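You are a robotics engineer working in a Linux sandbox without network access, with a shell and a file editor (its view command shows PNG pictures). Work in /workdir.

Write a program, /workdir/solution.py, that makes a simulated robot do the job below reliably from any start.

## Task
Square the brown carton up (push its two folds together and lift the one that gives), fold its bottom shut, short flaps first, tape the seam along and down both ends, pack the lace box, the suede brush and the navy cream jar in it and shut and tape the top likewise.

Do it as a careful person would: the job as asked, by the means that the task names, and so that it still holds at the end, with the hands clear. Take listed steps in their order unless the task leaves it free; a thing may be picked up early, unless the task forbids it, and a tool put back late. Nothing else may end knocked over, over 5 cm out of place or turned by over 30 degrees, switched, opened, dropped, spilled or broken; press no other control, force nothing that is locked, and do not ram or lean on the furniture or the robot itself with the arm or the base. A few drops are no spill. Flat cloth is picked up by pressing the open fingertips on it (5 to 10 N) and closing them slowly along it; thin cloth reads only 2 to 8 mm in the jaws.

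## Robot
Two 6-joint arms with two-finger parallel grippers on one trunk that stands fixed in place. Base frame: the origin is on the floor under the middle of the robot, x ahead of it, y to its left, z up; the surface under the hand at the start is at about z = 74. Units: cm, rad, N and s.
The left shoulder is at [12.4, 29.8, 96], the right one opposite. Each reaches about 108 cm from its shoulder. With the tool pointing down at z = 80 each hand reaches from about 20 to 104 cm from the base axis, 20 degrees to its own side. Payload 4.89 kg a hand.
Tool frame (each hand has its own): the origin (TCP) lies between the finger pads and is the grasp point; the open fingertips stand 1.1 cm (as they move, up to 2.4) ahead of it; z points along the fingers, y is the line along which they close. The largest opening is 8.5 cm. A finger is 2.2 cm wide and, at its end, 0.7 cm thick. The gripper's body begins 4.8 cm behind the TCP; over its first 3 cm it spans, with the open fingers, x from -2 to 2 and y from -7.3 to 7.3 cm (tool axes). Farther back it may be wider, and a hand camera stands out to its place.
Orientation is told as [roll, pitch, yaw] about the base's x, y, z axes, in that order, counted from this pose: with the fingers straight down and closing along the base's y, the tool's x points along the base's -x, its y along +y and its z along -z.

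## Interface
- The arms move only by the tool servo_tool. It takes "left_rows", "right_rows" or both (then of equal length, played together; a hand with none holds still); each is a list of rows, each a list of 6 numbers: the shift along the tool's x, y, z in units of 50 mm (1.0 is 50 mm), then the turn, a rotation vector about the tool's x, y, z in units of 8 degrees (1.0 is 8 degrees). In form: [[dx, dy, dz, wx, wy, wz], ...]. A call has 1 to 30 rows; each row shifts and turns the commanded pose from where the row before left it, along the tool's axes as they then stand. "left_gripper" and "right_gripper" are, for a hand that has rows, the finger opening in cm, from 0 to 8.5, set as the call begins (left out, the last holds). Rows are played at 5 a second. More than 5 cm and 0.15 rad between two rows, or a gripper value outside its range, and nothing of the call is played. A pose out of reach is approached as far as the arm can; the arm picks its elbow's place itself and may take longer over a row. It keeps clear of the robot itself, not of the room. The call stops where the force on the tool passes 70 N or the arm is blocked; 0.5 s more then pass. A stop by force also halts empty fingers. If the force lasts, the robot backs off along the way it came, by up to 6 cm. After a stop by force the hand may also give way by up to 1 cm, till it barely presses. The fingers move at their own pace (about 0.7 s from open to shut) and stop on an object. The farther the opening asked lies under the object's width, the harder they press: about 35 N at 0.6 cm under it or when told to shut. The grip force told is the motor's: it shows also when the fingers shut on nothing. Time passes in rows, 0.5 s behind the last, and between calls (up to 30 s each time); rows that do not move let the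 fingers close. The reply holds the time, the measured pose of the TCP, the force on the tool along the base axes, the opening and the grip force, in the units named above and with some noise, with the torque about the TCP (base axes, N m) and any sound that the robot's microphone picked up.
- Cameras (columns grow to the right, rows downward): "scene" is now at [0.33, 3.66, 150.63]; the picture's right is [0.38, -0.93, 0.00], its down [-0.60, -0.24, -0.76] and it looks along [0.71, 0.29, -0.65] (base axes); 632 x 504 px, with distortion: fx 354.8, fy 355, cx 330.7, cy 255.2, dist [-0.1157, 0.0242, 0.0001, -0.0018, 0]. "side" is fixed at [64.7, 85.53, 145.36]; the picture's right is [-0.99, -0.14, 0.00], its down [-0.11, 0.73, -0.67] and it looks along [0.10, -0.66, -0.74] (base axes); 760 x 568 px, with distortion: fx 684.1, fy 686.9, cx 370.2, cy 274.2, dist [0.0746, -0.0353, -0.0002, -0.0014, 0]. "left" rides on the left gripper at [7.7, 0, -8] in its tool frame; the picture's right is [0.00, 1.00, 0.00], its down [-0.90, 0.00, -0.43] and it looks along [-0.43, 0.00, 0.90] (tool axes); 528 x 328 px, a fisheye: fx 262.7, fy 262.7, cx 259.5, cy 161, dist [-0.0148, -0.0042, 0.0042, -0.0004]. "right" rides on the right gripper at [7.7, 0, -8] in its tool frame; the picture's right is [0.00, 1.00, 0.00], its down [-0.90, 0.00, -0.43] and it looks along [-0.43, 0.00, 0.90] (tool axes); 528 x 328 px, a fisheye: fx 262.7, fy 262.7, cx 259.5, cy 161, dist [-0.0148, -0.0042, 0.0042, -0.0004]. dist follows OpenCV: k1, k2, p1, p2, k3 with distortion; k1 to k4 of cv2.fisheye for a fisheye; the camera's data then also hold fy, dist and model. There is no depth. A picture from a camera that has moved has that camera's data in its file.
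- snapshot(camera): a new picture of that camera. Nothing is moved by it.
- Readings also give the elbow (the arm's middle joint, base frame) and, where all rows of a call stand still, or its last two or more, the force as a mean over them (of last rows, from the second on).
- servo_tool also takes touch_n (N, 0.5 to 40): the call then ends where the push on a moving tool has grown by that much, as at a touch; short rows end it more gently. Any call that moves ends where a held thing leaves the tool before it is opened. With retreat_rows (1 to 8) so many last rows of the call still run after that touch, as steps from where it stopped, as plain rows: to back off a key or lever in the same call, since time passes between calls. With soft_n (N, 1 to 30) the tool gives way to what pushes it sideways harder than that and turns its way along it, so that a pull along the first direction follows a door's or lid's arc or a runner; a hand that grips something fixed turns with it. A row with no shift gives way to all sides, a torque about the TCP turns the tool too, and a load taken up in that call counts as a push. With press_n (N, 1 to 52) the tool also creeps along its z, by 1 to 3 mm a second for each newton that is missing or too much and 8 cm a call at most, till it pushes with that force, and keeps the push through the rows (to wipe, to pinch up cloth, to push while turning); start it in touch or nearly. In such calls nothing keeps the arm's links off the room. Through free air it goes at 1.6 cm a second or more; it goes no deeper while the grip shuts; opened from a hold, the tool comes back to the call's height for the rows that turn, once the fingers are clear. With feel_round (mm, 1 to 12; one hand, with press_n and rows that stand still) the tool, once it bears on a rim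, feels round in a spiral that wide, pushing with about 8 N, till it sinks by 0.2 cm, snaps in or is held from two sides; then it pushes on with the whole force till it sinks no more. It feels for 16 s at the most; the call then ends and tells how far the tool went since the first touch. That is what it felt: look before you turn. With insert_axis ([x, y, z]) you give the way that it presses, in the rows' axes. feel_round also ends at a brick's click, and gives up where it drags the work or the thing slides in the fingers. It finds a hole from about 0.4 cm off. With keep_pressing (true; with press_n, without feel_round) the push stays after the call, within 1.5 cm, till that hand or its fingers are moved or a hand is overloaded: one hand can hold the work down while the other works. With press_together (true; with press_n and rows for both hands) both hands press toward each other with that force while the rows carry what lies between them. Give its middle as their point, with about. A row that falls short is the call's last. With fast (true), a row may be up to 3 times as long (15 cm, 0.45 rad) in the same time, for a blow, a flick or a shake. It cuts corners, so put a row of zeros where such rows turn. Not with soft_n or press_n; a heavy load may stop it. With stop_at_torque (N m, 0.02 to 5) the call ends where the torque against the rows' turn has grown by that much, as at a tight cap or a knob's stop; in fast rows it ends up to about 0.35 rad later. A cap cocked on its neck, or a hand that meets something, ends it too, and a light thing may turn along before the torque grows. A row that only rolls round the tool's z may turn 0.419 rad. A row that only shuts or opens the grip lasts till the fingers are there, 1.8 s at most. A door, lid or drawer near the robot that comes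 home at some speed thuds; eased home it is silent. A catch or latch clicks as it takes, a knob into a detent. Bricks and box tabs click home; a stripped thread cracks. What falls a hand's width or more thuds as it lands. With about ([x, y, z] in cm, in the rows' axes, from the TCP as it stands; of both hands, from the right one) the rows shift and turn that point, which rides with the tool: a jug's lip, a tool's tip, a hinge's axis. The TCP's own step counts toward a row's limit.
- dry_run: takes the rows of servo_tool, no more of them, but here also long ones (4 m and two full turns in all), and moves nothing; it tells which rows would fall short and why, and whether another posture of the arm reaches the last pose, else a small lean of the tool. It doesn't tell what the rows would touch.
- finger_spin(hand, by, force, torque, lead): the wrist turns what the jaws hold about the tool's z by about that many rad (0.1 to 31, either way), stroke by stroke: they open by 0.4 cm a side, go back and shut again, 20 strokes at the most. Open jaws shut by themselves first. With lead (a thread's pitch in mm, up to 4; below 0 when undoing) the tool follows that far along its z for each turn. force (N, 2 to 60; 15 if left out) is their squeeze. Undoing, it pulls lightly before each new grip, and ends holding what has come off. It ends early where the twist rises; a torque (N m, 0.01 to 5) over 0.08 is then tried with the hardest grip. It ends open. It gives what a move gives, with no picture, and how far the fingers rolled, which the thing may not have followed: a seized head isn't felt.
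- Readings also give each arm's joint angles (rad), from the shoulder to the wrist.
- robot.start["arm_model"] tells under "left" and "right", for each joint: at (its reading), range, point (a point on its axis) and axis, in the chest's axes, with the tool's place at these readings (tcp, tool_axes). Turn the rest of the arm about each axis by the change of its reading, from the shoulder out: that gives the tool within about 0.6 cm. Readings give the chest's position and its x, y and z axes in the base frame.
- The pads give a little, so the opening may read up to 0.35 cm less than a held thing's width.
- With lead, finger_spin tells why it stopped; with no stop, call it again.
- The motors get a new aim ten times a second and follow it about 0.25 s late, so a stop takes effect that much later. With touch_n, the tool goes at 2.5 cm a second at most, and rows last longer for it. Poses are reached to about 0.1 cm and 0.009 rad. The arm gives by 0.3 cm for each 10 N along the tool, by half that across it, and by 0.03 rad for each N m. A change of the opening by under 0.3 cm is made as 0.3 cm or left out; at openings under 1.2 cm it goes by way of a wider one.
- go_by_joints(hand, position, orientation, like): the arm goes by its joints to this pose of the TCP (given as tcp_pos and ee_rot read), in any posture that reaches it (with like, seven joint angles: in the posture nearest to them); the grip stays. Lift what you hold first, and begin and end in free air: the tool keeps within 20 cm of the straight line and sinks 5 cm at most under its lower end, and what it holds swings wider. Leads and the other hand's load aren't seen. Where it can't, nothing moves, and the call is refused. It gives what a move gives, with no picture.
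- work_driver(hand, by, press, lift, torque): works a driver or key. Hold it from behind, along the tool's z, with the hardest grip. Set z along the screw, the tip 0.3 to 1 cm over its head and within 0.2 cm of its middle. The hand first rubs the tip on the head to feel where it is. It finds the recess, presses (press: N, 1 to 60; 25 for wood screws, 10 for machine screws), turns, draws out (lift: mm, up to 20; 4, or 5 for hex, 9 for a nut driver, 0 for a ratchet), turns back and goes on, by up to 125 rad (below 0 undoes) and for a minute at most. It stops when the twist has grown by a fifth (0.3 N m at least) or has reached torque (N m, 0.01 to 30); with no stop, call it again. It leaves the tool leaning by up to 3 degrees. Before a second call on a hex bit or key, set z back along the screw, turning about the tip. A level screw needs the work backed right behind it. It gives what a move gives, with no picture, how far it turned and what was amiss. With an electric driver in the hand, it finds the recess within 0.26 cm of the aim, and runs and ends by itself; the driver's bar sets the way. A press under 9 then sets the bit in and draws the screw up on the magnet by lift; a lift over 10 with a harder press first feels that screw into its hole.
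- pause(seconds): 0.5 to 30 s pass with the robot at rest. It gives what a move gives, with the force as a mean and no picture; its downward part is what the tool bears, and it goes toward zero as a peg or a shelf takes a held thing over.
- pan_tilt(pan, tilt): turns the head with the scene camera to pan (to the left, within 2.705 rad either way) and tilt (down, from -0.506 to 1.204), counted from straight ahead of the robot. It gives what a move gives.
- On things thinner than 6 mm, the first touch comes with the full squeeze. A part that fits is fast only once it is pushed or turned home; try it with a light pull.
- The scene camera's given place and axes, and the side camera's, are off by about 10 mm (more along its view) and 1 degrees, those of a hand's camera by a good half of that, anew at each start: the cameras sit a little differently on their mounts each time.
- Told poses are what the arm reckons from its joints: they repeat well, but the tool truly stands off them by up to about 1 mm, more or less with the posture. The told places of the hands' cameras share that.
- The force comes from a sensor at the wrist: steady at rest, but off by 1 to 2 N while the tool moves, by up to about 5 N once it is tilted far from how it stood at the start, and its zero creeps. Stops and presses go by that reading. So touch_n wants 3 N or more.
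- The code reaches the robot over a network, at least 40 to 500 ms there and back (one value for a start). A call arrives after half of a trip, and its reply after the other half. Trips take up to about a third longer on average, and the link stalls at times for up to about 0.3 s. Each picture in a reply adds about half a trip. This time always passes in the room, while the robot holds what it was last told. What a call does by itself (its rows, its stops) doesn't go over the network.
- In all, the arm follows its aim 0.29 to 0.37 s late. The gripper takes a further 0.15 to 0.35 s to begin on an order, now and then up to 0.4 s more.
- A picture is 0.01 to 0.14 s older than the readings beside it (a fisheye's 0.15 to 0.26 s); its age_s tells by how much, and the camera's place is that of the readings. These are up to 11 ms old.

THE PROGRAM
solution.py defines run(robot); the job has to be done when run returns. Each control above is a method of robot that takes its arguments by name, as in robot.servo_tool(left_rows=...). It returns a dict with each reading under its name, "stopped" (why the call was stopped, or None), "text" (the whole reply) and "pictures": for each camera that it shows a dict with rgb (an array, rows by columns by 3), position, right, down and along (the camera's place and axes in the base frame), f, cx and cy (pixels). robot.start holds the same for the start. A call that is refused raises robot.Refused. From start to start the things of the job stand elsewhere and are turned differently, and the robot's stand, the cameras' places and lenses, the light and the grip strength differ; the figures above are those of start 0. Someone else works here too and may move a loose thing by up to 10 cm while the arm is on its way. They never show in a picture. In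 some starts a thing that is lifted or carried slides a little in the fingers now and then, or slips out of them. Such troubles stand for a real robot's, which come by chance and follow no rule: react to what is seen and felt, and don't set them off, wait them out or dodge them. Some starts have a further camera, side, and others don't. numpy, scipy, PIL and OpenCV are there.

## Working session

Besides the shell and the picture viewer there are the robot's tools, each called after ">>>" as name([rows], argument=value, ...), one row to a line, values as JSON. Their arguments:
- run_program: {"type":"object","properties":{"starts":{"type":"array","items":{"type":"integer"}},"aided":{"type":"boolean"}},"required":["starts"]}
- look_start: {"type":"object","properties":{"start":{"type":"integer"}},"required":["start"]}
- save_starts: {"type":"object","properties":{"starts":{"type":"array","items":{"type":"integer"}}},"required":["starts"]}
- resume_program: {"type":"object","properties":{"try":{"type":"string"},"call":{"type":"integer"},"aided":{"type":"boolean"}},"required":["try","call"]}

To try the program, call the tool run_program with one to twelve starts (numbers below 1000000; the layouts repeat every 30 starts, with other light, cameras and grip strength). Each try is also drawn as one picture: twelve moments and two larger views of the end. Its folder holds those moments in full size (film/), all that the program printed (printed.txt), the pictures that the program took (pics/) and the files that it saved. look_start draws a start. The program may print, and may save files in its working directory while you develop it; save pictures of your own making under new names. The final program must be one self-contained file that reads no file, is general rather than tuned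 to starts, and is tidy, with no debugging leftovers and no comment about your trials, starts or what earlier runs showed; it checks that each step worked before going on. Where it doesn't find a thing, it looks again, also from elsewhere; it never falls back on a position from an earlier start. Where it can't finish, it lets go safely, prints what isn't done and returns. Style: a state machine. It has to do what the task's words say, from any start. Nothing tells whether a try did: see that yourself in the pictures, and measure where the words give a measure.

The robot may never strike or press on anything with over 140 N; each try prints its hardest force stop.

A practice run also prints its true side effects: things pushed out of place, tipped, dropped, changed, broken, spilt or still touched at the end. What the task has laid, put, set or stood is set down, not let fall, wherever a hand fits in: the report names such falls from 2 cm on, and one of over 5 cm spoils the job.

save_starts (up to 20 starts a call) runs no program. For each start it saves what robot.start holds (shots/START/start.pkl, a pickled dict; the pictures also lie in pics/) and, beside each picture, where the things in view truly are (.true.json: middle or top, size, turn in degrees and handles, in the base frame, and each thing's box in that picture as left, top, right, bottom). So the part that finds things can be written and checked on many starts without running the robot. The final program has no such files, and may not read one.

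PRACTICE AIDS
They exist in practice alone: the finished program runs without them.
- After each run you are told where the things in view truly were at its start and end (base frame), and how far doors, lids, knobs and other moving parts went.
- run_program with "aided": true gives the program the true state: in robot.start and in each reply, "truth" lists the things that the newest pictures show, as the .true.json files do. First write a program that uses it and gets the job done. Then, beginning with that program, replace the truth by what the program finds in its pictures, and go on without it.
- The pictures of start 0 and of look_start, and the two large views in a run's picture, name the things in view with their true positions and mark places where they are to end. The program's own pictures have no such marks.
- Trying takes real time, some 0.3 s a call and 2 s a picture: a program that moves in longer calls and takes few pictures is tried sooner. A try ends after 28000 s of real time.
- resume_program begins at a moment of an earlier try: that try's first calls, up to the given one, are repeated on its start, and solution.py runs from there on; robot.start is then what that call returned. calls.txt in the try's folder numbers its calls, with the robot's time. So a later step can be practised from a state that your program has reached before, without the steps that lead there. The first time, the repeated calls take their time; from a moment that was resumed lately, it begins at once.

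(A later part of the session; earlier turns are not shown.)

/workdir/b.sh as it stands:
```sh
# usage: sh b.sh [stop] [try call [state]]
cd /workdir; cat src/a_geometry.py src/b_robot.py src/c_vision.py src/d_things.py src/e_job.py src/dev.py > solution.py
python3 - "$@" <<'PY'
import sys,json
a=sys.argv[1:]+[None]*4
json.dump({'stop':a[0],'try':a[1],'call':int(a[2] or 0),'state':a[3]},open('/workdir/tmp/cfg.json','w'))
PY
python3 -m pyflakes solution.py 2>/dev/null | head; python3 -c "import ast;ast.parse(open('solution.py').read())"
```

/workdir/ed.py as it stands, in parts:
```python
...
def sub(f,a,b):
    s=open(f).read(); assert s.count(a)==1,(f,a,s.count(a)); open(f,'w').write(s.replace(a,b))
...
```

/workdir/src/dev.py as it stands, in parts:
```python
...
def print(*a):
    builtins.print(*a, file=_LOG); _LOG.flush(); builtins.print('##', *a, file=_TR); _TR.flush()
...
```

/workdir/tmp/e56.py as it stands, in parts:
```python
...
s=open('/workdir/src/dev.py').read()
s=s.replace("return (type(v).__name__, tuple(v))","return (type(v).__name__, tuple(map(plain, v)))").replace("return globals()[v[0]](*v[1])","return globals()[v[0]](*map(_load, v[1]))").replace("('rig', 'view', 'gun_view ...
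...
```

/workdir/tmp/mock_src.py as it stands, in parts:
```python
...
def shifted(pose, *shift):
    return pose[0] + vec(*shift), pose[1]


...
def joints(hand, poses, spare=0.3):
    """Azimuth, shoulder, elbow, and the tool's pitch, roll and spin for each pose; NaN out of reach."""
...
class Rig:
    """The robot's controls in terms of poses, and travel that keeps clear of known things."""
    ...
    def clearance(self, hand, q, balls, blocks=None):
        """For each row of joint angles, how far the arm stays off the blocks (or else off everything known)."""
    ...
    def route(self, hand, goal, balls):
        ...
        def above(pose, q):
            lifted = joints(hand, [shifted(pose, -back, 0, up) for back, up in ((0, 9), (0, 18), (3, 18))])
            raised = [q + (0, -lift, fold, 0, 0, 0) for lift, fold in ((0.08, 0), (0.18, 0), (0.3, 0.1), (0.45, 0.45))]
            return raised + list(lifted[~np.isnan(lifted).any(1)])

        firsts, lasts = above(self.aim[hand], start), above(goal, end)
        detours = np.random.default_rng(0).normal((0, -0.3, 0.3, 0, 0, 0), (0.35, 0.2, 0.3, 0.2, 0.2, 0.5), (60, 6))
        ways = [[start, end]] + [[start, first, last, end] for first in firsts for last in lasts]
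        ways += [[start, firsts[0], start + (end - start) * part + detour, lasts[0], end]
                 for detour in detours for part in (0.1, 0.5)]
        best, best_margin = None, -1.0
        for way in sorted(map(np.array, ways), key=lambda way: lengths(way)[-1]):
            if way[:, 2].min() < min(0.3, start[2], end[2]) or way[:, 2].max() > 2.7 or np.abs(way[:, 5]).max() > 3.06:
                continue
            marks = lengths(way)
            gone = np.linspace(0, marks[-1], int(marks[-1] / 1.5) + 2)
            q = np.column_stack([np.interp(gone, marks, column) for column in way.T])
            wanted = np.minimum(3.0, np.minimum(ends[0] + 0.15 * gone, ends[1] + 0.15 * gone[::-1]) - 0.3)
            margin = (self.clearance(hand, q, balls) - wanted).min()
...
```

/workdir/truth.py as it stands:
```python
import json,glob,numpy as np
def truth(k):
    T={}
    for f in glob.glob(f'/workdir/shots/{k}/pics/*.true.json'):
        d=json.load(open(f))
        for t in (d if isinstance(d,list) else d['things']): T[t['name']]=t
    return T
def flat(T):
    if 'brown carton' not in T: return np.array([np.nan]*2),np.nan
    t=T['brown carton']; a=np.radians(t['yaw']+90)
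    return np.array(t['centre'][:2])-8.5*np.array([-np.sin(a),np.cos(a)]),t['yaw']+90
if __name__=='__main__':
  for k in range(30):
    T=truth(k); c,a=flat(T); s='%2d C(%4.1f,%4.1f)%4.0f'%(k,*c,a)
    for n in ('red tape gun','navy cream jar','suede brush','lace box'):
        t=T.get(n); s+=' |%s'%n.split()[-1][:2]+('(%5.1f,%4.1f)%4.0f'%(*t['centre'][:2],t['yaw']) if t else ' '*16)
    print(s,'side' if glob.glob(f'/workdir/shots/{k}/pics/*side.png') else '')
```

```bash
cd /workdir; cat tmp/mg.py; cat tmp/x_drop.py; cat src/dev.py; cat ed.py
```

```text
import sys; sys.argv=['x']; __name__='m'
exec(open('/workdir/mock.py').read())
ES=pickle.load(open('/workdir/tmp/edges.pkl','rb'))
import itertools
C=((24,-16,72,0),(24,-16,72,1),(24.4,34.4,281,0),(37,51,268,1),(35,58,196,1),(17,-9,93,2),(27,30,-90,2),(20,60,-90,1),(10,-5,200,0),(16,-18,158,1))
for k in map(int,os.environ['K'].split(',')):
  E,mat=ES[k]
  for x,y,yaw,side in C:
    m,job=make(k,E,mat); job.set_carton('bottom shut',*job.station)
    for n,p in zip(ITEMS,((25,10,90),(18,0,0),(7,-2,0))): job.things[n]=job.things[n]._replace(x=E+p[0],y=p[1],yaw=p[2])
    job.gun_home=job.things[GUN]; job.things[GUN]=Block(E+x,y,yaw,*FALLEN_GUN[side].size); job.lies[GUN]=FALLEN_GUN[side]
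    job.fallen.add(GUN); seq=[]; t=time.time()
    def tg(*a,f=job.turn_gun_over):
        f(*a); job.lies[GUN]=FALLEN_GUN[0]; seq.append('FLIP'+a[0])
    job.turn_gun_over=tg
    def pk(n,g,p,f=job.pick): seq.append('%s%d/%d'%(g.hand[0],g.spin,g.tilt)); return f(n,g,p)
    job.pick=pk
    def pl(n,hand,f=job.pull):
        r=f(n,hand=hand)
        if r:
            seq.append('PULL'+hand[0])
            if job.lies[GUN] is ON_EDGE: job.lies[GUN]=OVERTURNED; job.things[GUN]=Block(*job.things[GUN][:3],*GUN_LIE.size)
        return r
    job.pull=pl
    try:
        for _ in range(8):
            if job.return_gun()!='return_gun': break
            seq.append('(%.0f,%.0f)'%job.things[GUN][:2])
    except Trouble as e: seq.append('TROUBLE '+str(e))
    print(k,E,(x,y,yaw,side),' '.join(seq),'%.0fs'%(time.time()-t))
    W={}
    for key,v in m.warn.items():
        if not key[0].startswith(("tape gun","table","furn2")): W[key[0]]=min(v,W.get(key[0],9))
    if W: print('       ',W)

# ---- practice: lets the gun fall at chosen rows of its way
_work = work
def work(job, state):
    spy = job.rig.robot; plain = Spy.__getattr__(spy, 'servo_tool')
    seed = int(abs(spy.start['left_tcp_pos'][0] * 100 + spy.start['right_tcp_pos'][1] * 1000)) + SEED
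    rng = np.random.default_rng(seed); st = dict(left=DROPS, rows=None, at=0)
    def servo(**kw):
        hold = job.rig.held['left']
        if not (hold and hold.pose is None and st['left']):
            st['rows'] = None; return plain(**kw)
        if st['rows'] is None: st['rows'], st['at'] = 0, (ROWS[DROPS - st['left']] if ROWS else int(rng.integers(*SPAN)))
        n = len(kw.get('left_rows', []))
        if st['rows'] + n < st['at']:
            st['rows'] += n; return plain(**kw)
        k = max(1, st['at'] - st['rows']); st['left'] -= 1
        plain(left_rows=kw['left_rows'][:k]); plain(left_rows=[[0] * 6] * 8, left_gripper=4.0)
        rep = dict(plain(left_rows=[[0] * 6] * 8, left_gripper=0.0))
        r = spy.snapshot(camera='scene'); tr = r.get('truth') or []
        if isinstance(tr, dict): tr = tr.get('things', tr)
        cv2.imwrite('drop_%d.png' % spy.n, np.asarray(r['pictures']['scene']['rgb'])[..., ::-1])
        print('DROP', spy.n, 'row', st['at'], _f(rep['left_tcp_pos']), 'o', rep['left_opening'], [(t['centre'], t['yaw'], t.get('tilt')) for t in tr if 'gun' in t['name']])
        rep['stopped'] = 'stopped in row 1 (left hand): the held thing left the tool'
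        return rep
    spy.servo_tool = servo
    def found(name, f=job.find):
        b = f(name)
        if name == GUN and GUN in job.fallen: print('   gun', _f(b[:3]), job.gun_side())
        return b
    job.find = found
    for s in ('return_gun', 'take_gun', 'long_flaps'):
        def fresh(f=getattr(job, s), s=s):
            if s == 'long_flaps': job.visits['return_gun'] = 0
            return f()
        setattr(job, s, fresh)
    _work(job, state)


# ================= dev hooks
import builtins, pickle, os, sys, json, time, traceback
_LOG = open('log.txt', 'w'); _TR = open('trace.txt', 'w')
def print(*a):
    builtins.print(*a, file=_LOG); _LOG.flush(); builtins.print('##', *a, file=_TR); _TR.flush()
def note(*a):
    builtins.print('   #', *a, file=_TR); _TR.flush()
np.set_printoptions(precision=2, suppress=True, linewidth=200)
STATES = globals().get('STATES') or 'survey align gather square stand short_flaps long_flaps take_gun tape return_gun inspect lay_over set_upright pack finish'.split()
CFG = json.load(open('/workdir/tmp/cfg.json'))
def _f(v, n=1): return '(' + ','.join('%.*f' % (n, x) for x in v) + ')'
class Spy:
    def __init__(s, robot, n=0):
        s.r = robot; s.start = robot.start; s.Refused = robot.Refused; s.n = n; s.last = robot.start; s.truth = {}; s.shots = open('shots.pkl', 'wb'); s.state = ''
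    def brief(s):
        out = []
        for k, t in s.truth.items():
            if 'now' in t: out.append(''.join(w[0] for w in k.split()[2:]) + '%.0f' % t['now'])
        return ' '.join(sorted(out))
    def __getattr__(s, name):
        f = getattr(s.r, name)
        def call(**kw):
            st = [fr for fr in traceback.extract_stack()[:-1] if fr.name not in ('play', 'move', 'work', 'run', 'wrapped') and 'solution' in fr.filename]
            who = '>'.join('%s:%d' % (fr.name, fr.lineno) for fr in st[-3:])
            rep = f(**kw); s.n += 1
            tr = rep.get('truth')
            if tr:
                if isinstance(tr, dict): tr = tr.get('things', tr)
                for t in tr: s.truth[t['name']] = t
            if name == 'snapshot':
                h = kw['camera']; p = dict(rep['pictures'][h]); p['rgb'] = cv2.imencode('.png', np.asarray(p['rgb']))[1]
                pickle.dump(dict(pic=p, hand=h, n=s.n, truth=tr, state=s.state, who=who, **({'p': s.last[h + '_tcp_pos'], 'rot': s.last[h + '_ee_rot'], 'o': s.last[h + '_opening']} if h in SIDE else {})), s.shots); s.shots.flush()
                builtins.print(s.n, who, 'PIC', h, s.brief(), *['%s%s%.0f/%s' % (t['name'].split()[-1], _f(t.get('centre', t.get('top'))), t['yaw'], t.get('tilt', '')) for t in tr or [] if t['name'] in (*ITEMS, 'red tape gun', 'brown carton inside')], file=_TR)
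            else:
                s.last = rep
                hs = [h for h in SIDE if h + '_rows' in kw]; hs += [h for h in SIDE if h not in hs and np.linalg.norm(rep[h + '_contact_force']) > 4]
                txt = ' '.join('%s%s F%s o%.1f' % (h[0].upper(), _f(rep[h + '_tcp_pos']), _f(rep[h + '_contact_force']), rep[h + '_opening']) for h in hs)
                extra = [l for l in rep['text'].split('\n') if 'heard' in l or 'as far as' in l or 'left the' in l]
                builtins.print(s.n, 't%.0f' % rep.get('clock', 0), who, len(kw.get(hs[0] + '_rows', [])) if hs else name, txt, ('STOP ' + str(rep['stopped'])[:70]) if rep['stopped'] else '', *extra, file=_TR)
            _TR.flush()
            return rep
        return call
def _dump(job, state, spy):
    d = {k: v for k, v in job.__dict__.items() if k not in ('rig', 'view', 'gun_view', 'latest') and not callable(v)}
    def plain(v):
        if isinstance(v, Block): return ('Block', tuple(v))
        if isinstance(v, dict) and not isinstance(v, Counter): return {k: plain(x) for k, x in v.items()}
        if isinstance(v, list): return [plain(x) for x in v]
        if isinstance(v, tuple) and hasattr(v, '_fields'): return (type(v).__name__, tuple(map(plain, v)))
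        return v
    pickle.dump((state, plain(d), job.rig.aim, plain(job.rig.held), {k: v for k, v in spy.last.items() if k not in ('pictures', 'truth')}), open('job_%d.pkl' % spy.n, 'wb'))
def _load(v):
    if isinstance(v, tuple) and len(v) == 2 and isinstance(v[0], str) and v[0] in globals() and isinstance(v[1], tuple): return globals()[v[0]](*map(_load, v[1]))
    if isinstance(v, dict) and not isinstance(v, Counter): return {k: _load(x) for k, x in v.items()}
    if isinstance(v, list): return [_load(x) for x in v]
    return v
class _Stop(Exception): pass
def run(robot):
    resumed = bool(CFG['try']) and robot.start['clock'] > 0
    spy = Spy(robot, CFG['call'] if resumed else 0)
    state = 'survey'
    if resumed:
        state, d, aim, load, last = pickle.load(open('/workdir/runs/%s/job_%d.pkl' % (CFG['try'], CFG['call']), 'rb'))
        spy.start = spy.last = last
    job = Job(spy)
    if resumed:
        job.__dict__.update(_load(d)); job.lies = {n: GUN_LIE if n == GUN else ITEMS[n].lies[0] for n in job.things}; job.rig.held = _load(load); job.rig.aim = aim; state = CFG.get('state') or state
    for name in STATES:
        def wrapped(fn=getattr(job, name), name=name):
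            _dump(job, name, spy); spy.state = name
            print('[%d t%.0f cpu%.0f] %s' % (spy.n, spy.last.get('clock', 0), time.process_time(), name), job.stance, _f(job.carton[:3]) if job.carton else '', spy.brief())
            if name + ':' + job.end == CFG.get('stop') or name == CFG.get('stop'): raise _Stop
            return fn()
        setattr(job, name, wrapped)
    try:
        work(job, state)
    except _Stop:
        pass
    except Exception:
        print(traceback.format_exc())
    print('[%d t%.0f] end' % (spy.n, spy.last.get('clock', 0)), spy.brief())
A,B,C,D,J=('/workdir/src/'+n+'.py' for n in ('a_geometry','b_robot','c_vision','d_things','e_job'))
def sub(f,a,b):
    s=open(f).read(); assert s.count(a)==1,(f,a,s.count(a)); open(f,'w').write(s.replace(a,b))
def between(f,a,b,new):
    s=open(f).read(); assert s.count(a)==1,(f,a,s.count(a)); i=s.index(a); j=s.index(b,i) if b else len(s); open(f,'w').write(s[:i]+new+s[j:])
```

```bash
cd /workdir; cat mock.py; nproc
```

```text
# kinematic mock: python3 mock.py [layouts] [stop state]
import sys,re,time,traceback,pickle
src=''.join(open(f'/workdir/src/{f}.py').read() for f in ('a_geometry','b_robot','c_vision','d_things','e_job'))
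IGN=['not between','has not opened','not in the fingers','no longer where','no tape comes','meets something on its way','no tape on']
def sub(m):
    return 'pass #' if any(k in m.group(0) for k in IGN) else m.group(0)
src=re.sub(r"raise Trouble\(.*",sub,src).replace('while squeeze() < 8 and','while False and').replace('if squeeze() < 8:','if False:')
open('/workdir/tmp/mock_src.py','w').write(src)
exec(compile(src,'/workdir/tmp/mock_src.py','exec'))
np.set_printoptions(precision=1,suppress=True,linewidth=170)
import truth as TR
class Mock:
    class Refused(Exception): pass
    def __init__(s):
        s.p={'left':(vec(44.5,46.9,100.7),DOWN),'right':(vec(60,-8,98.6),DOWN)}; s.o=dict(left=8.5,right=8.5); s.start=s.reply(); s.n=0; s.rows=0; s.warn={}
    def reply(s):
        r=dict(text='',stopped=None)
        for h in SIDE:
            r[h+'_tcp_pos']=s.p[h][0]; r[h+'_ee_rot']=Rotation.from_matrix(s.p[h][1]@DOWN.T).as_euler('xyz'); r[h+'_contact_force']=[0,0,0]; r[h+'_opening']=s.o[h]
        return r
    def w(s,what,val):
        who='>'.join('%s:%d'%(f.name,f.lineno) for f in traceback.extract_stack() if 'mock_src' in f.filename and f.name not in('work','play','move'))
        k=(what,s.job.end,who); s.warn[k]=min(s.warn.get(k,99),round(float(val),1))
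    def servo_tool(s,**kw):
        s.n+=1; n=max(len(kw.get(h+'_rows',[])) for h in SIDE); s.rows+=n
        for h in SIDE: s.o[h]=kw.get(h+'_gripper',s.o[h])
        for i in range(n):
            for h in SIDE:
                if h+'_rows' in kw:
                    r=np.array(kw[h+'_rows'][i]); p,R=s.p[h]
                    if np.linalg.norm(r[:3])>1 or np.linalg.norm(r[3:])*8>8.59: s.w('long row',0)
                    s.p[h]=p+R@r[:3]*5,R@Rotation.from_rotvec(r[3:]*8,degrees=True).as_matrix()
                    if not reachable(h,[s.p[h]],0):
                        q=joints(h,[s.p[h]],None)[0]; s.w('reach %s %s'%(h,'spin' if abs(q[5])>3.02 else 'roll' if abs(q[4])>1.37 else 'elbow' if q[2]>2.7 else 'span'),0)
            B={h:arm_balls(h,joints(h,[s.p[h]],None),s.job.rig.balls(h,s.o[h])) for h in SIDE}
            d=(np.linalg.norm(B['left'][0][0][:,None]-B['right'][0][0],axis=-1)-B['left'][1][:,None]-B['right'][1]).min()
            if d<1: s.w('arms',d)
            for h in SIDE:
                if h+'_rows' not in kw: continue
                c,r=B[h][0][0],B[h][1]
                for j,b in enumerate(s.job.furniture):
                    d=(b.distance(c)-r).min()
                    if d<(0.3 if j<4 else 4): s.w('furn%d '%j+h,d)
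                for nm,b in s.job.things.items():
                    if nm in [x.name for x in s.job.rig.held.values() if x]: continue
                    d=min((x.distance(c)-r).min() for x in (gun_blocks(b) if nm==GUN else [b]))
                    if d<0.2 and not any(f.name in('pick','put','pull','grasp_gun') for f in traceback.extract_stack()): s.w(nm+' '+h,d)
                big=r>1.9
                d=(region(s.job.edge,200,-90,90,0).distance(c[big])-r[big]).min()
                if d<0.3 and not s.job.rig.held[h]: s.w('table '+h,d)
                if s.job.carton is not None:
                    d=(s.job.carton.distance(c[r>3])-r[r>3]).min()
                    if d<0.3: s.w('carton '+h,d)
        return s.reply()
class FV:
    def likeness(s,t): return 0
    def sample(s,a,p): return np.ones(len(p)),np.ones(len(p),bool)

class FV0(FV):
    def sample(s,a,p): return np.zeros(len(p)),np.ones(len(p),bool)
def layout(k):
    T=TR.truth(k); c,a=TR.flat(T)
    if np.isnan(a): c,a=(82,28),0
    return T,c,a
def make(k,E,mat=None,gun=None):
    T,c,a=layout(k); m=Mock(); job=m.job=Job(m)
    mat=1 if mat is None else mat
    job.edge=edge=E
    job.furniture=surroundings(E,mat)
    job.set_carton('flat',*c,a)
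    for n in ITEMS: job.things[n]=Block(*T[n]['centre'][:2],T[n]['yaw'],*ITEMS[n].lies[0].size); job.lies[n]=ITEMS[n].lies[0]
    g=T.get('red tape gun'); job.things[GUN]=Block(*(g['centre'][:2] if g else gun or (E+24,max(58,c[1]+30.5))),g['yaw'] if g else 10,30.7,12.5,5.8)
    job.station=work_place(E,mat); job.lies[GUN]=GUN_LIE; job.latest=FV0()
    job.picture=lambda h:FV()
    def sight(*st):
        job.look('left',job.carton.at(z=STANCES[st[0]][2]),28+8*(st[0]=='flat'),180,0,job.carton.yaw + vec(-20, 0, 20, 160, 200)); job.view=FV(); return job.carton
    job.sight_carton=sight
    def find(n):
        b=job.things[n]
        if job.inside(b): job.look('left',job.carton.at(z=job.carton.height),21,180,0); return b
        h='right' if b.y<-8 else 'left'
        if not job.holding_flaps: job.park(OTHER[h])
        job.look(h,b.at(-4*(n==GUN),0,b.height),32 if n==GUN else 25,180,0); return b
    job.find=find; job.recognise=lambda *a: False
    return m,job
Rig.lost=lambda s,h:False
import os
SL=float(os.environ.get('SL',0))
def slide(*a): return np.zeros(3),rot(EY,SL+1e-9)
def refine(v,s,p,*a): return Fit(*p,1)
Rig.press=lambda s,h,d,f,r,zero=None: np.zeros(3)
def edge_of(k):
    T=TR.truth(k)
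    return T
if __name__=='__main__':
    ks=[int(x) for x in sys.argv[1].split(',')] if sys.argv[1]!='all' else range(30)
    stop=sys.argv[2] if len(sys.argv)>2 else None
    ES=pickle.load(open('/workdir/tmp/edges.pkl','rb'))
    for k in ks:
        E,mat=ES[k]; m,job=make(k,E,mat); t=time.time(); state='align'; seq=[]
        for nm in ('relocate','pull'):
            def wr(n,*a,f=getattr(job,nm),nm=nm):
                t0=time.time(); r=f(n,*a); seq.append('%s(%s)%s%s[%.0fs]'%(nm[:3],n.split()[-1],'' if r else '-',np.array(job.things[n][:3]) if r else '',time.time()-t0)); return r
            setattr(job,nm,wr)
        try:
            while state and state!=stop and len(seq)<40:
                if state not in('gather',) : seq.append(state[:3])
                state=getattr(job,state)()
        except Trouble as e: seq.append('TROUBLE '+str(e))
        print(k,'E',E,'st',job.station,' '.join(seq),'calls',m.n,'rows',m.rows,'%.0fs'%(time.time()-t))
        for key,v in m.warn.items(): print('     ',*key,v)
2
```

```bash
cd /workdir; time K=0,7,8 python3 tmp/mg.py
```

```text
0 58.7 (24, -16, 72, 0) r0/0 (63,-14) l0/0 (83,60) 3s
0 58.7 (24, -16, 72, 1) r0/0 (63,-16) FLIPleft (63,-12) l0/0 (83,60) 3s
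0 58.7 (24.4, 34.4, 281, 0) l0/-20 (83,60) 5s
0 58.7 (37, 51, 268, 1) PULLl (86,51) l180/0 (63,-16) FLIPleft (63,-12) l0/0 (83,60) 7s
        {'carton left': -0.1}
0 58.7 (35, 58, 196, 1) PULLl (84,58) l180/0 (63,-16) FLIPleft (63,-12) l0/0 (83,60) 6s
0 58.7 (17, -9, 93, 2) PULLl (83,-15) r0/0 (63,-16) FLIPleft (63,-12) l0/0 (83,60) 3s
0 58.7 (27, 30, -90, 2) PULLl (91,32) l180/0 (63,-16) FLIPleft (63,-12) l0/0 (83,60) 4s
0 58.7 (20, 60, -90, 1) l180/0 (63,-16) FLIPleft (63,-12) l0/0 (83,60) 5s
0 58.7 (10, -5, 200, 0) PULLl (66,-10) l180/0 (83,60) 4s
0 58.7 (16, -18, 158, 1) r180/0 (63,-16) FLIPleft (63,-12) l0/0 (83,60) 3s
7 68.7 (24, -16, 72, 0) r0/0 (73,-14) l0/0 (93,58) 1s
7 68.7 (24, -16, 72, 1) r0/0 (73,-16) FLIPleft (73,-12) l0/0 (93,58) 2s
7 68.7 (24.4, 34.4, 281, 0) l0/0 (93,58) 2s
7 68.7 (37, 51, 268, 1) PULLl (96,51) PULLl (86,51) l180/0 (73,-16) FLIPleft (73,-12) l0/0 (93,58) 7s
7 68.7 (35, 58, 196, 1) PULLl (94,58) l180/-20 (73,-16) FLIPleft (73,-12) l0/0 (93,58) 4s
7 68.7 (17, -9, 93, 2) PULLl (93,-15) r0/0 (73,-16) FLIPleft (73,-12) l0/0 (93,58) 3s
7 68.7 (27, 30, -90, 2) PULLl (101,32) PULLl (95,32) l180/-10 TROUBLE the left hand finds no clear way to [ 60. -14.  86.] 5s
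7 68.7 (20, 60, -90, 1) l180/0 (73,-16) FLIPleft (73,-12) l0/0 (93,58) 4s
7 68.7 (10, -5, 200, 0) PULLl (76,-10) l180/0 (93,58) 4s
7 68.7 (16, -18, 158, 1) r180/0 (73,-16) FLIPleft (73,-12) l0/0 (93,58) 2s
8 63.7 (24, -16, 72, 0) r0/0 (68,-14) l0/0 (88,58) 3s
8 63.7 (24, -16, 72, 1) r0/0 (68,-16) FLIPleft (68,-12) l0/0 (88,58) 2s
8 63.7 (24.4, 34.4, 281, 0) l180/10 (88,58) 4s
8 63.7 (37, 51, 268, 1) PULLl (91,51) l180/0 (68,-16) FLIPleft (68,-12) l0/0 (88,58) 5s
8 63.7 (35, 58, 196, 1) PULLl (89,58) l180/-10 (68,-16) FLIPleft (68,-12) l0/0 (88,58) 4s
8 63.7 (17, -9, 93, 2) PULLl (88,-15) r0/0 (68,-16) FLIPleft (68,-12) l0/0 (88,58) 3s
8 63.7 (27, 30, -90, 2) PULLl (96,32) PULLl (90,32) l180/0 TROUBLE the left hand finds no clear way to [ 61. -14.  86.] 5s
8 63.7 (20, 60, -90, 1) l180/0 (68,-16) FLIPleft (68,-12) l0/0 (88,58) 4s
8 63.7 (10, -5, 200, 0) PULLl (71,-10) l180/0 (88,58) 4s
8 63.7 (16, -18, 158, 1) r180/0 (68,-16) FLIPleft (68,-12) l0/0 (88,58) 3s
real	1m55.292s
user	1m53.345s
sys	0m2.096s
```

```bash
cd /workdir; cat > tmp/e1.py <<'E'
from ed import *
sub(B,"""        ways += [[start, firsts[0], start + (end - start) * part + detour, lasts[0], end]
                 for detour in detours for part in (0.1, 0.5)]
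""","""        ways += [[start, firsts[high], start + (end - start) * part + detour, lasts[0], end]
                 for detour in detours for part, high in ((0.1, 0), (0.5, 0), (0.5, 2))]
""")
sub(B,"((0, 9), (0, 18), (3, 18))","((0, 9), (0, 18), (3, 18), (2, 26))")
E
PYTHONPATH=. python3 tmp/e1.py; sed -i 's/^  for x,y,yaw,side in C:/  for x,y,yaw,side in [C[int(i)] for i in os.environ.get("CS","0123456789")]:/' tmp/mg.py; time CS=63 K=7,8,2,3 python3 tmp/mg.py
```

```text
7 68.7 (27, 30, -90, 2) PULLl (101,32) PULLl (95,32) l180/-10 TROUBLE the left hand finds no clear way to [ 60. -14.  86.] 6s
7 68.7 (37, 51, 268, 1) PULLl (96,51) PULLl (86,51) l180/0 (73,-16) FLIPleft (73,-12) l0/0 (93,58) 12s
8 63.7 (27, 30, -90, 2) PULLl (96,32) PULLl (90,32) l180/0 TROUBLE the left hand finds no clear way to [ 61. -14.  86.] 6s
8 63.7 (37, 51, 268, 1) PULLl (91,51) l180/0 (68,-16) FLIPleft (68,-12) l0/0 (88,58) 5s
2 63.7 (27, 30, -90, 2) PULLl (96,32) PULLl (90,32) l180/0 TROUBLE the left hand finds no clear way to [ 61. -14.  86.] 8s
2 63.7 (37, 51, 268, 1) PULLl (91,51) l180/0 (68,-16) FLIPleft (68,-12) l0/0 (88,59) 6s
3 63.7 (27, 30, -90, 2) PULLl (96,32) PULLl (90,32) l180/0 TROUBLE the left hand finds no clear way to [ 61. -14.  86.] 8s
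3 63.7 (37, 51, 268, 1) PULLl (91,51) l180/0 (68,-16) FLIPleft (68,-12) l0/0 (87,57) 8s
real	0m59.775s
user	0m58.055s
sys	0m1.892s
```

```bash
cd /workdir; cat > tmp/dbg1.py <<'E'
import os; os.environ['K']='8'; os.environ['CS']='6'
src=open('/workdir/tmp/mg.py').read()
src=src.replace("import itertools\n","""import itertools
_r=Rig.route
def route(s,hand,goal,balls):
    try: return _r(s,hand,goal,balls)
    except Trouble:
        start, end = joints(hand, [s.aim[hand]], None)[0], joints(hand, [goal], 0)[0]
        np.set_printoptions(precision=2)
        print(s.aim[hand][0],goal[0],start,end,s.clearance(hand,np.array([start,end]),balls))
        for up in (3,6,9,12,18,24):
            for back in (0,3,-3):
                q=joints(hand,[shifted(s.aim[hand],-back,0,up)])
                print(up,back,q[0],s.clearance(hand,q,balls) if not np.isnan(q).any() else '')
        raise
Rig.route=route
""")
exec(src)
E
python3 tmp/dbg1.py
```

```text
[92.14 39.05 85.56] [ 60.7  -14.2   85.56] [ 0.12  1.04  0.73  0.   -0.    1.45] [-0.63  0.82  1.15  0.   -0.   -2.51] [0.94 3.1 ]
3 0 [ 0.12  1.02  0.68  0.   -0.    1.45] [0.94]
3 3 [ 0.13  0.92  0.87  0.   -0.    1.44] [-2.06]
3 -3 [ 0.12  1.16  0.41  0.   -0.    1.45] [3.94]
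6 0 [ 0.12  1.01  0.63  0.   -0.    1.45] [0.94]
6 3 [ 0.13  0.91  0.83  0.   -0.    1.44] [-2.06]
6 -3 [ 0.12  1.17  0.32  0.   -0.    1.45] [3.94]
9 0 [ 0.12  1.01  0.56  0.   -0.    1.45] [0.97]
9 3 [ 0.13  0.89  0.78  0.   -0.    1.44] [-1.91]
9 -3 [nan nan nan nan nan nan] 
12 0 [ 0.12  1.01  0.47  0.   -0.    1.45] [2.32]
12 3 [ 0.13  0.89  0.71  0.   -0.    1.44] [0.78]
12 -3 [nan nan nan nan nan nan] 
18 0 [nan nan nan nan nan nan] 
18 3 [ 0.13  0.9   0.54  0.   -0.    1.44] [6.73]
18 -3 [nan nan nan nan nan nan] 
24 0 [nan nan nan nan nan nan] 
24 3 [ 0.13  1.01  0.17  0.   -0.    1.44] [12.25]
24 -3 [nan nan nan nan nan nan] 
8 63.7 (27, 30, -90, 2) PULLl (96,32) PULLl (90,32) l180/0 TROUBLE the left hand finds no clear way to [ 61. -14.  86.] 10s
```

```bash
cd /workdir; cat > tmp/e1.py <<'E'
from ed import *
sub(B,"""        ways += [[start, firsts[high], start + (end - start) * part + detour, lasts[0], end]
                 for detour in detours for part, high in ((0.1, 0), (0.5, 0), (0.5, 2))]
""","""        ways += [[start, firsts[0], start + (end - start) * part + detour, lasts[0], end]
                 for detour in detours for part in (0.1, 0.5)]
        if self.held[hand]:  # a load may have to rise far, out from behind something
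            ways += [[start, first, firsts[-1], last, end] for first in firsts for last in lasts]
""")
sub(B,"((0, 9), (0, 18), (3, 18), (2, 26))","((0, 9), (0, 14), (0, 18), (3, 18))")
E
PYTHONPATH=. python3 tmp/e1.py; time CS=6 K=7,8,2,3,0 python3 tmp/mg.py
```

```text
7 68.7 (27, 30, -90, 2) PULLl (101,32) PULLl (95,32) l180/-10 TROUBLE the left hand finds no clear way to [ 60. -14.  86.] 6s
8 63.7 (27, 30, -90, 2) PULLl (96,32) PULLl (90,32) l180/0 (68,-16) FLIPleft (68,-12) l0/0 (88,58) 7s
2 63.7 (27, 30, -90, 2) PULLl (96,32) PULLl (90,32) l180/0 (68,-16) FLIPleft (68,-12) l0/0 (88,59) 7s
3 63.7 (27, 30, -90, 2) PULLl (96,32) PULLl (90,32) l180/0 (68,-16) FLIPleft (68,-12) l0/0 (87,57) 7s
0 58.7 (27, 30, -90, 2) PULLl (91,32) l180/0 (63,-16) FLIPleft (63,-12) l0/0 (83,60) 4s
real	0m31.813s
user	0m31.053s
sys	0m0.948s
```

```bash
cd /workdir; sed -i 's/left_gripper=4.0)/left_gripper=7.0)/' tmp/x_drop.py; sh b.sh lay_over; (echo "SEED, DROPS, ROWS, SPAN = 1, 3, None, (14, 130)"; cat tmp/x_drop.py; echo "MOST_TROUBLES = 6") >> solution.py; python3 -c "import ast;ast.parse(open('solution.py').read())"; (timeout 560 python3 mock.py all | grep -v carton | cut -c1-220 | tail -70)
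```

```text
0 E 58.7 st [69.2 32. ] ali ali rel(jar)[85.2 14.   0. ][1s] rel(box)-[0s] pul(box)[90.2 20.8 95. ][2s] squ sta sho lon tak tap ret ins lay set pac pac pac pac sho lon tak tap ret ins fin calls 238 rows 2533 14s
      tape gun left bottom square:1202 -0.7
      tape gun left bottom square:1204 -0.7
      tape gun left bottom square:1221 -0.6
1 E 63.7 st [74.2 27.7] ali ali rel(jar)[70.7 -2.   0. ][1s] rel(box)-[0s] pul(box)[91.   5.7 54. ][1s] rel(box)[88.7 10.  90. ][1s] squ sta sho lon tak tap ret ins lay set pac pac pac pac sho lon tak tap ret ins fin cal
2 E 63.7 st [74.2 27.7] ali ali rel(jar)[70.7 -2.   0. ][1s] rel(brush)[82.7  0.   0. ][0s] rel(box)-[0s] pul(box)[ 90.2   4.1 -88. ][1s] rel(box)[88.7 10.  90. ][1s] squ sta sho lon tak tap ret ins lay set pac pac pac p
3 E 63.7 st [74.2 27.7] ali ali rel(jar)[90.2 10.   0. ][1s] rel(box)[91.7 18.   0. ][2s] squ sta sho lon tak tap ret ins lay set pac pac pac pac sho lon tak tap ret ins fin calls 242 rows 2674 10s
4 E 63.7 st [74.2 27.7] ali ali rel(jar)[70.7 -2.   0. ][1s] rel(box)[90.2 12.  90. ][0s] squ sta sho lon tak tap ret ins lay set pac pac pac pac sho lon tak tap ret ins fin calls 241 rows 2591 10s
5 E 63.7 st [74.2 27.7] ali ali rel(jar)[70.7 -2.   0. ][1s] rel(box)[91.7 16.  30. ][2s] squ sta sho lon tak tap ret ins lay set pac pac pac pac sho lon tak tap ret ins fin calls 245 rows 2699 11s
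6 E 58.7 st [69.2 30. ] ali ali rel(jar)[65.7 -2.   0. ][1s] rel(box)[ 89.7   8.  120. ][1s] squ sta sho lon tak tap ret ins lay set pac pac pac pac sho lon tak tap ret ins fin calls 238 rows 2586 9s
      arms top tape:1432 0.4
      arms top tape:1448>roll:1442 0.7
7 E 68.7 st [79.2 22.4] ali ali rel(jar)[98.2 24.   0. ][1s] rel(brush)[75.7 -6.  60. ][1s] rel(box)-[0s] pul(box)[  95.4    7.5 -177. ][1s] rel(box)[93.7 38.  90. ][2s] squ sta sho lon tak tap ret ins lay set pac pac pa
      furn2 left bottom gather:1132>relocate:1069>put:1174 0.2
      furn2 left bottom gather:1132>relocate:1069>put:1178>grip:254 0.2
8 E 63.7 st [74.2 27.7] ali ali rel(brush)[82.7  2.   0. ][1s] rel(box)[88.7 12.  90. ][1s] squ sta sho lon tak tap ret ins lay set pac pac pac pac sho lon tak tap ret ins fin calls 240 rows 2604 10s
9 E 68.7 st [79.2 22.4] ali ali rel(jar)[98.2 24.   0. ][1s] rel(brush)[75.7 -6.  60. ][1s] rel(box)[93.7 38.  90. ][2s] squ sta sho lon tak tap ret ins lay set pac pac pac pac sho lon tak tap ret ins fin calls 260 rows 
      furn2 left bottom gather:1132>relocate:1069>put:1174 0.0
      furn2 left bottom gather:1132>relocate:1069>put:1178>grip:254 0.0
10 E 63.7 st [74.2 27.7] ali ali rel(jar)[70.7 -2.   0. ][1s] rel(box)[88.7 10.  90. ][1s] squ sta sho lon tak tap ret ins lay set pac pac pac pac sho lon tak tap ret ins fin calls 241 rows 2601 9s
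11 E 58.7 st [69.2 32. ] ali ali rel(jar)[74.7  4.   0. ][1s] rel(box)-[0s] pul(box)[  90.5   11.8 -124. ][1s] squ sta sho lon tak tap ret ins lay set pac pac pac pac sho lon tak tap ret ins fin calls 238 rows 2584 14s
      tape gun left bottom square:1202 0.1
12 E 63.7 st [74.2 27.7] ali ali rel(jar)[91.7  8.   0. ][1s] rel(brush)[72.2  2.   0. ][0s] rel(box)[91.7 16.   0. ][3s] squ sta sho lon tak tap ret ins lay set pac pac pac pac sho lon tak tap ret ins fin calls 255 rows
13 E 58.7 st [69.2 32. ] ali ali rel(jar)[74.7  8.   0. ][1s] rel(box)[ 86.7  22.  150. ][1s] squ sta sho lon tak tap ret ins lay set pac pac pac pac sho lon tak tap ret ins fin calls 241 rows 2672 18s
14 E 58.7 st [69.2 32. ] ali ali rel(jar)[85.2 18.   0. ][1s] squ sta sho lon tak tap ret ins lay set pac pac pac pac sho lon tak tap ret ins fin calls 227 rows 2470 10s
15 E 58.7 st [69.2 30. ] ali ali rel(jar)[67.2  0.   0. ][1s] rel(box)[89.7 10.   0. ][0s] squ sta sho lon tak tap ret ins lay set pac pac pac pac sho lon tak tap ret ins fin calls 240 rows 2626 16s
      arms top tape:1432 0.4
      arms top tape:1448>roll:1442 0.7
16 E 63.7 st [74.2 27.7] ali ali rel(jar)[91.7 20.   0. ][1s] rel(box)[90.2 10.  90. ][1s] squ sta sho lon tak tap ret ins lay set pac pac pac pac sho lon tak tap ret ins fin calls 243 rows 2662 13s
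17 E 58.7 st [69.2 32. ] ali rel(jar)-[1s] pul(jar)[  63.8    2.  -115. ][2s] ali ali rel(jar)[85.2 12.   0. ][1s] rel(box)[89.7 20.   0. ][1s] squ sta sho lon tak tap ret ins lay set pac pac pac pac sho lon tak tap ret 
      furn0 left bottom gather:1132>relocate:1068>pick:1158 -1.5
      furn0 left bottom gather:1132>relocate:1069>put:1173>travel:357 -0.7
18 E 63.7 st [74.2 27.7] ali ali rel(jar)[90.2 10.   0. ][1s] rel(brush)[79.7  0.  30. ][0s] rel(box)[91.7 18.   0. ][2s] squ sta sho lon tak tap ret ins lay set pac pac pac pac sho lon tak tap ret ins fin calls 253 rows
19 E 63.7 st [74.2 27.7] ali ali rel(jar)[70.7 -2.   0. ][1s] rel(box)[88.7 10.  90. ][1s] squ sta sho lon tak tap ret ins lay set pac pac pac pac sho lon tak tap ret ins fin calls 241 rows 2624 11s
20 E 63.7 st [74.2 27.7] ali ali rel(jar)[79.7  4.   0. ][1s] rel(brush)[70.7 -2.  90. ][1s] rel(box)[88.7  6.  90. ][1s] squ sta sho lon tak tap ret ins lay set pac pac pac pac sho lon tak tap ret ins fin calls 252 rows
      tape gun left bottom square:1202 -0.7
      tape gun left bottom square:1204 -0.6
      tape gun left bottom square:1221 -0.5
21 E 58.7 st [69.2 32. ] ali ali rel(jar)[85.2 12.   0. ][1s] rel(box)[86.7 22.  30. ][5s] squ sta sho lon tak tap ret ins lay set pac pac pac pac sho lon tak tap ret ins fin calls 240 rows 2613 27s
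      tape gun left bottom square:1202 -0.5
      tape gun left bottom square:1204 -0.4
      tape gun left bottom square:1221 0.1
22 E 63.7 st [74.2 27.7] ali ali rel(jar)[88.7  4.   0. ][1s] rel(box)[78.2  0.  30. ][0s] rel(brush)-[0s] pul(brush)[93.2 11.7 84. ][1s] rel(brush)[91.7 14.   0. ][0s] squ sta sho lon tak tap ret ins lay set pac pac pac
23 E 58.7 st [69.2 32. ] ali ali rel(jar)[74.7  4.   0. ][1s] rel(box)-[0s] pul(box)[ 92.8  16.2 -77. ][2s] squ sta sho lon tak tap ret ins lay set pac pac pac pac sho lon tak tap ret ins fin calls 237 rows 2553 19s
24 E 58.7 st [69.2 30. ] ali ali rel(jar)[65.7 -2.   0. ][1s] rel(box)[ 88.2   6.  120. ][4s] squ sta sho lon tak tap ret ins lay set pac pac pac pac sho lon tak tap ret ins fin calls 238 rows 2588 17s
      furn1 left bottom gather:1132>relocate:1068>pick:1148 0.2
      furn1 left bottom gather:1132>relocate:1068>pick:1155>grip:254 0.2
      furn0 left bottom gather:1132>relocate:1068>pick:1158 -0.8
      furn1 left bottom gather:1132>relocate:1068>pick:1158 0.2
      furn0 left bottom gather:1132>relocate:1069>put:1173>travel:357 -0.2
      arms top tape:1432 0.4
      arms top tape:1448>roll:1442 0.7
25 E 63.7 st [74.2 27.7] ali rel(jar)[99.2 36.   0. ][2s] ali ali rel(box)-[0s] pul(box)[90.7 10.  73. ][3s] squ sta sho lon tak tap ret ins lay set pac pac pac pac sho lon tak tap ret ins fin calls 243 rows 2669 21s
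26 E 58.7 st [69.2 30. ] ali ali rel(brush)[85.2  0.  90. ][0s] rel(box)-[0s] pul(box)[ 86.6  11.3 100. ][3s] squ sta sho lon tak tap ret ins lay set pac pac pac pac sho lon tak tap ret ins fin calls 241 rows 2677 13s
      arms top tape:1432 0.4
      arms top tape:1448>roll:1442 0.7
27 E 63.7 st [74.2 27.7] ali rel(jar)[99.2 30.   0. ][2s] ali ali rel(box)[88.7  8.  90. ][1s] squ sta sho lon tak tap ret ins lay set pac pac pac pac sho lon tak tap ret ins fin calls 242 rows 2638 15s
28 E 58.7 st [69.2 30. ] ali ali rel(box)[ 86.7   8.  150. ][1s] squ sta sho lon tak tap ret ins lay set pac pac pac pac sho lon tak tap ret ins fin calls 227 rows 2494 13s
      tape gun left bottom square:1202 -0.1
      tape gun left bottom square:1204 -0.1
      tape gun left bottom square:1221 0.1
      arms top tape:1432 0.4
      arms top tape:1448>roll:1442 0.7
29 E 63.7 st [74.2 27.7] ali ali rel(brush)[85.7  4.  30. ][0s] rel(box)-[0s] pul(box)[ 95.3   8.7 100. ][5s] rel(box)[91.7 14.   0. ][1s] squ sta sho lon tak tap ret ins lay set pac pac pac pac sho lon tak tap ret ins f
```

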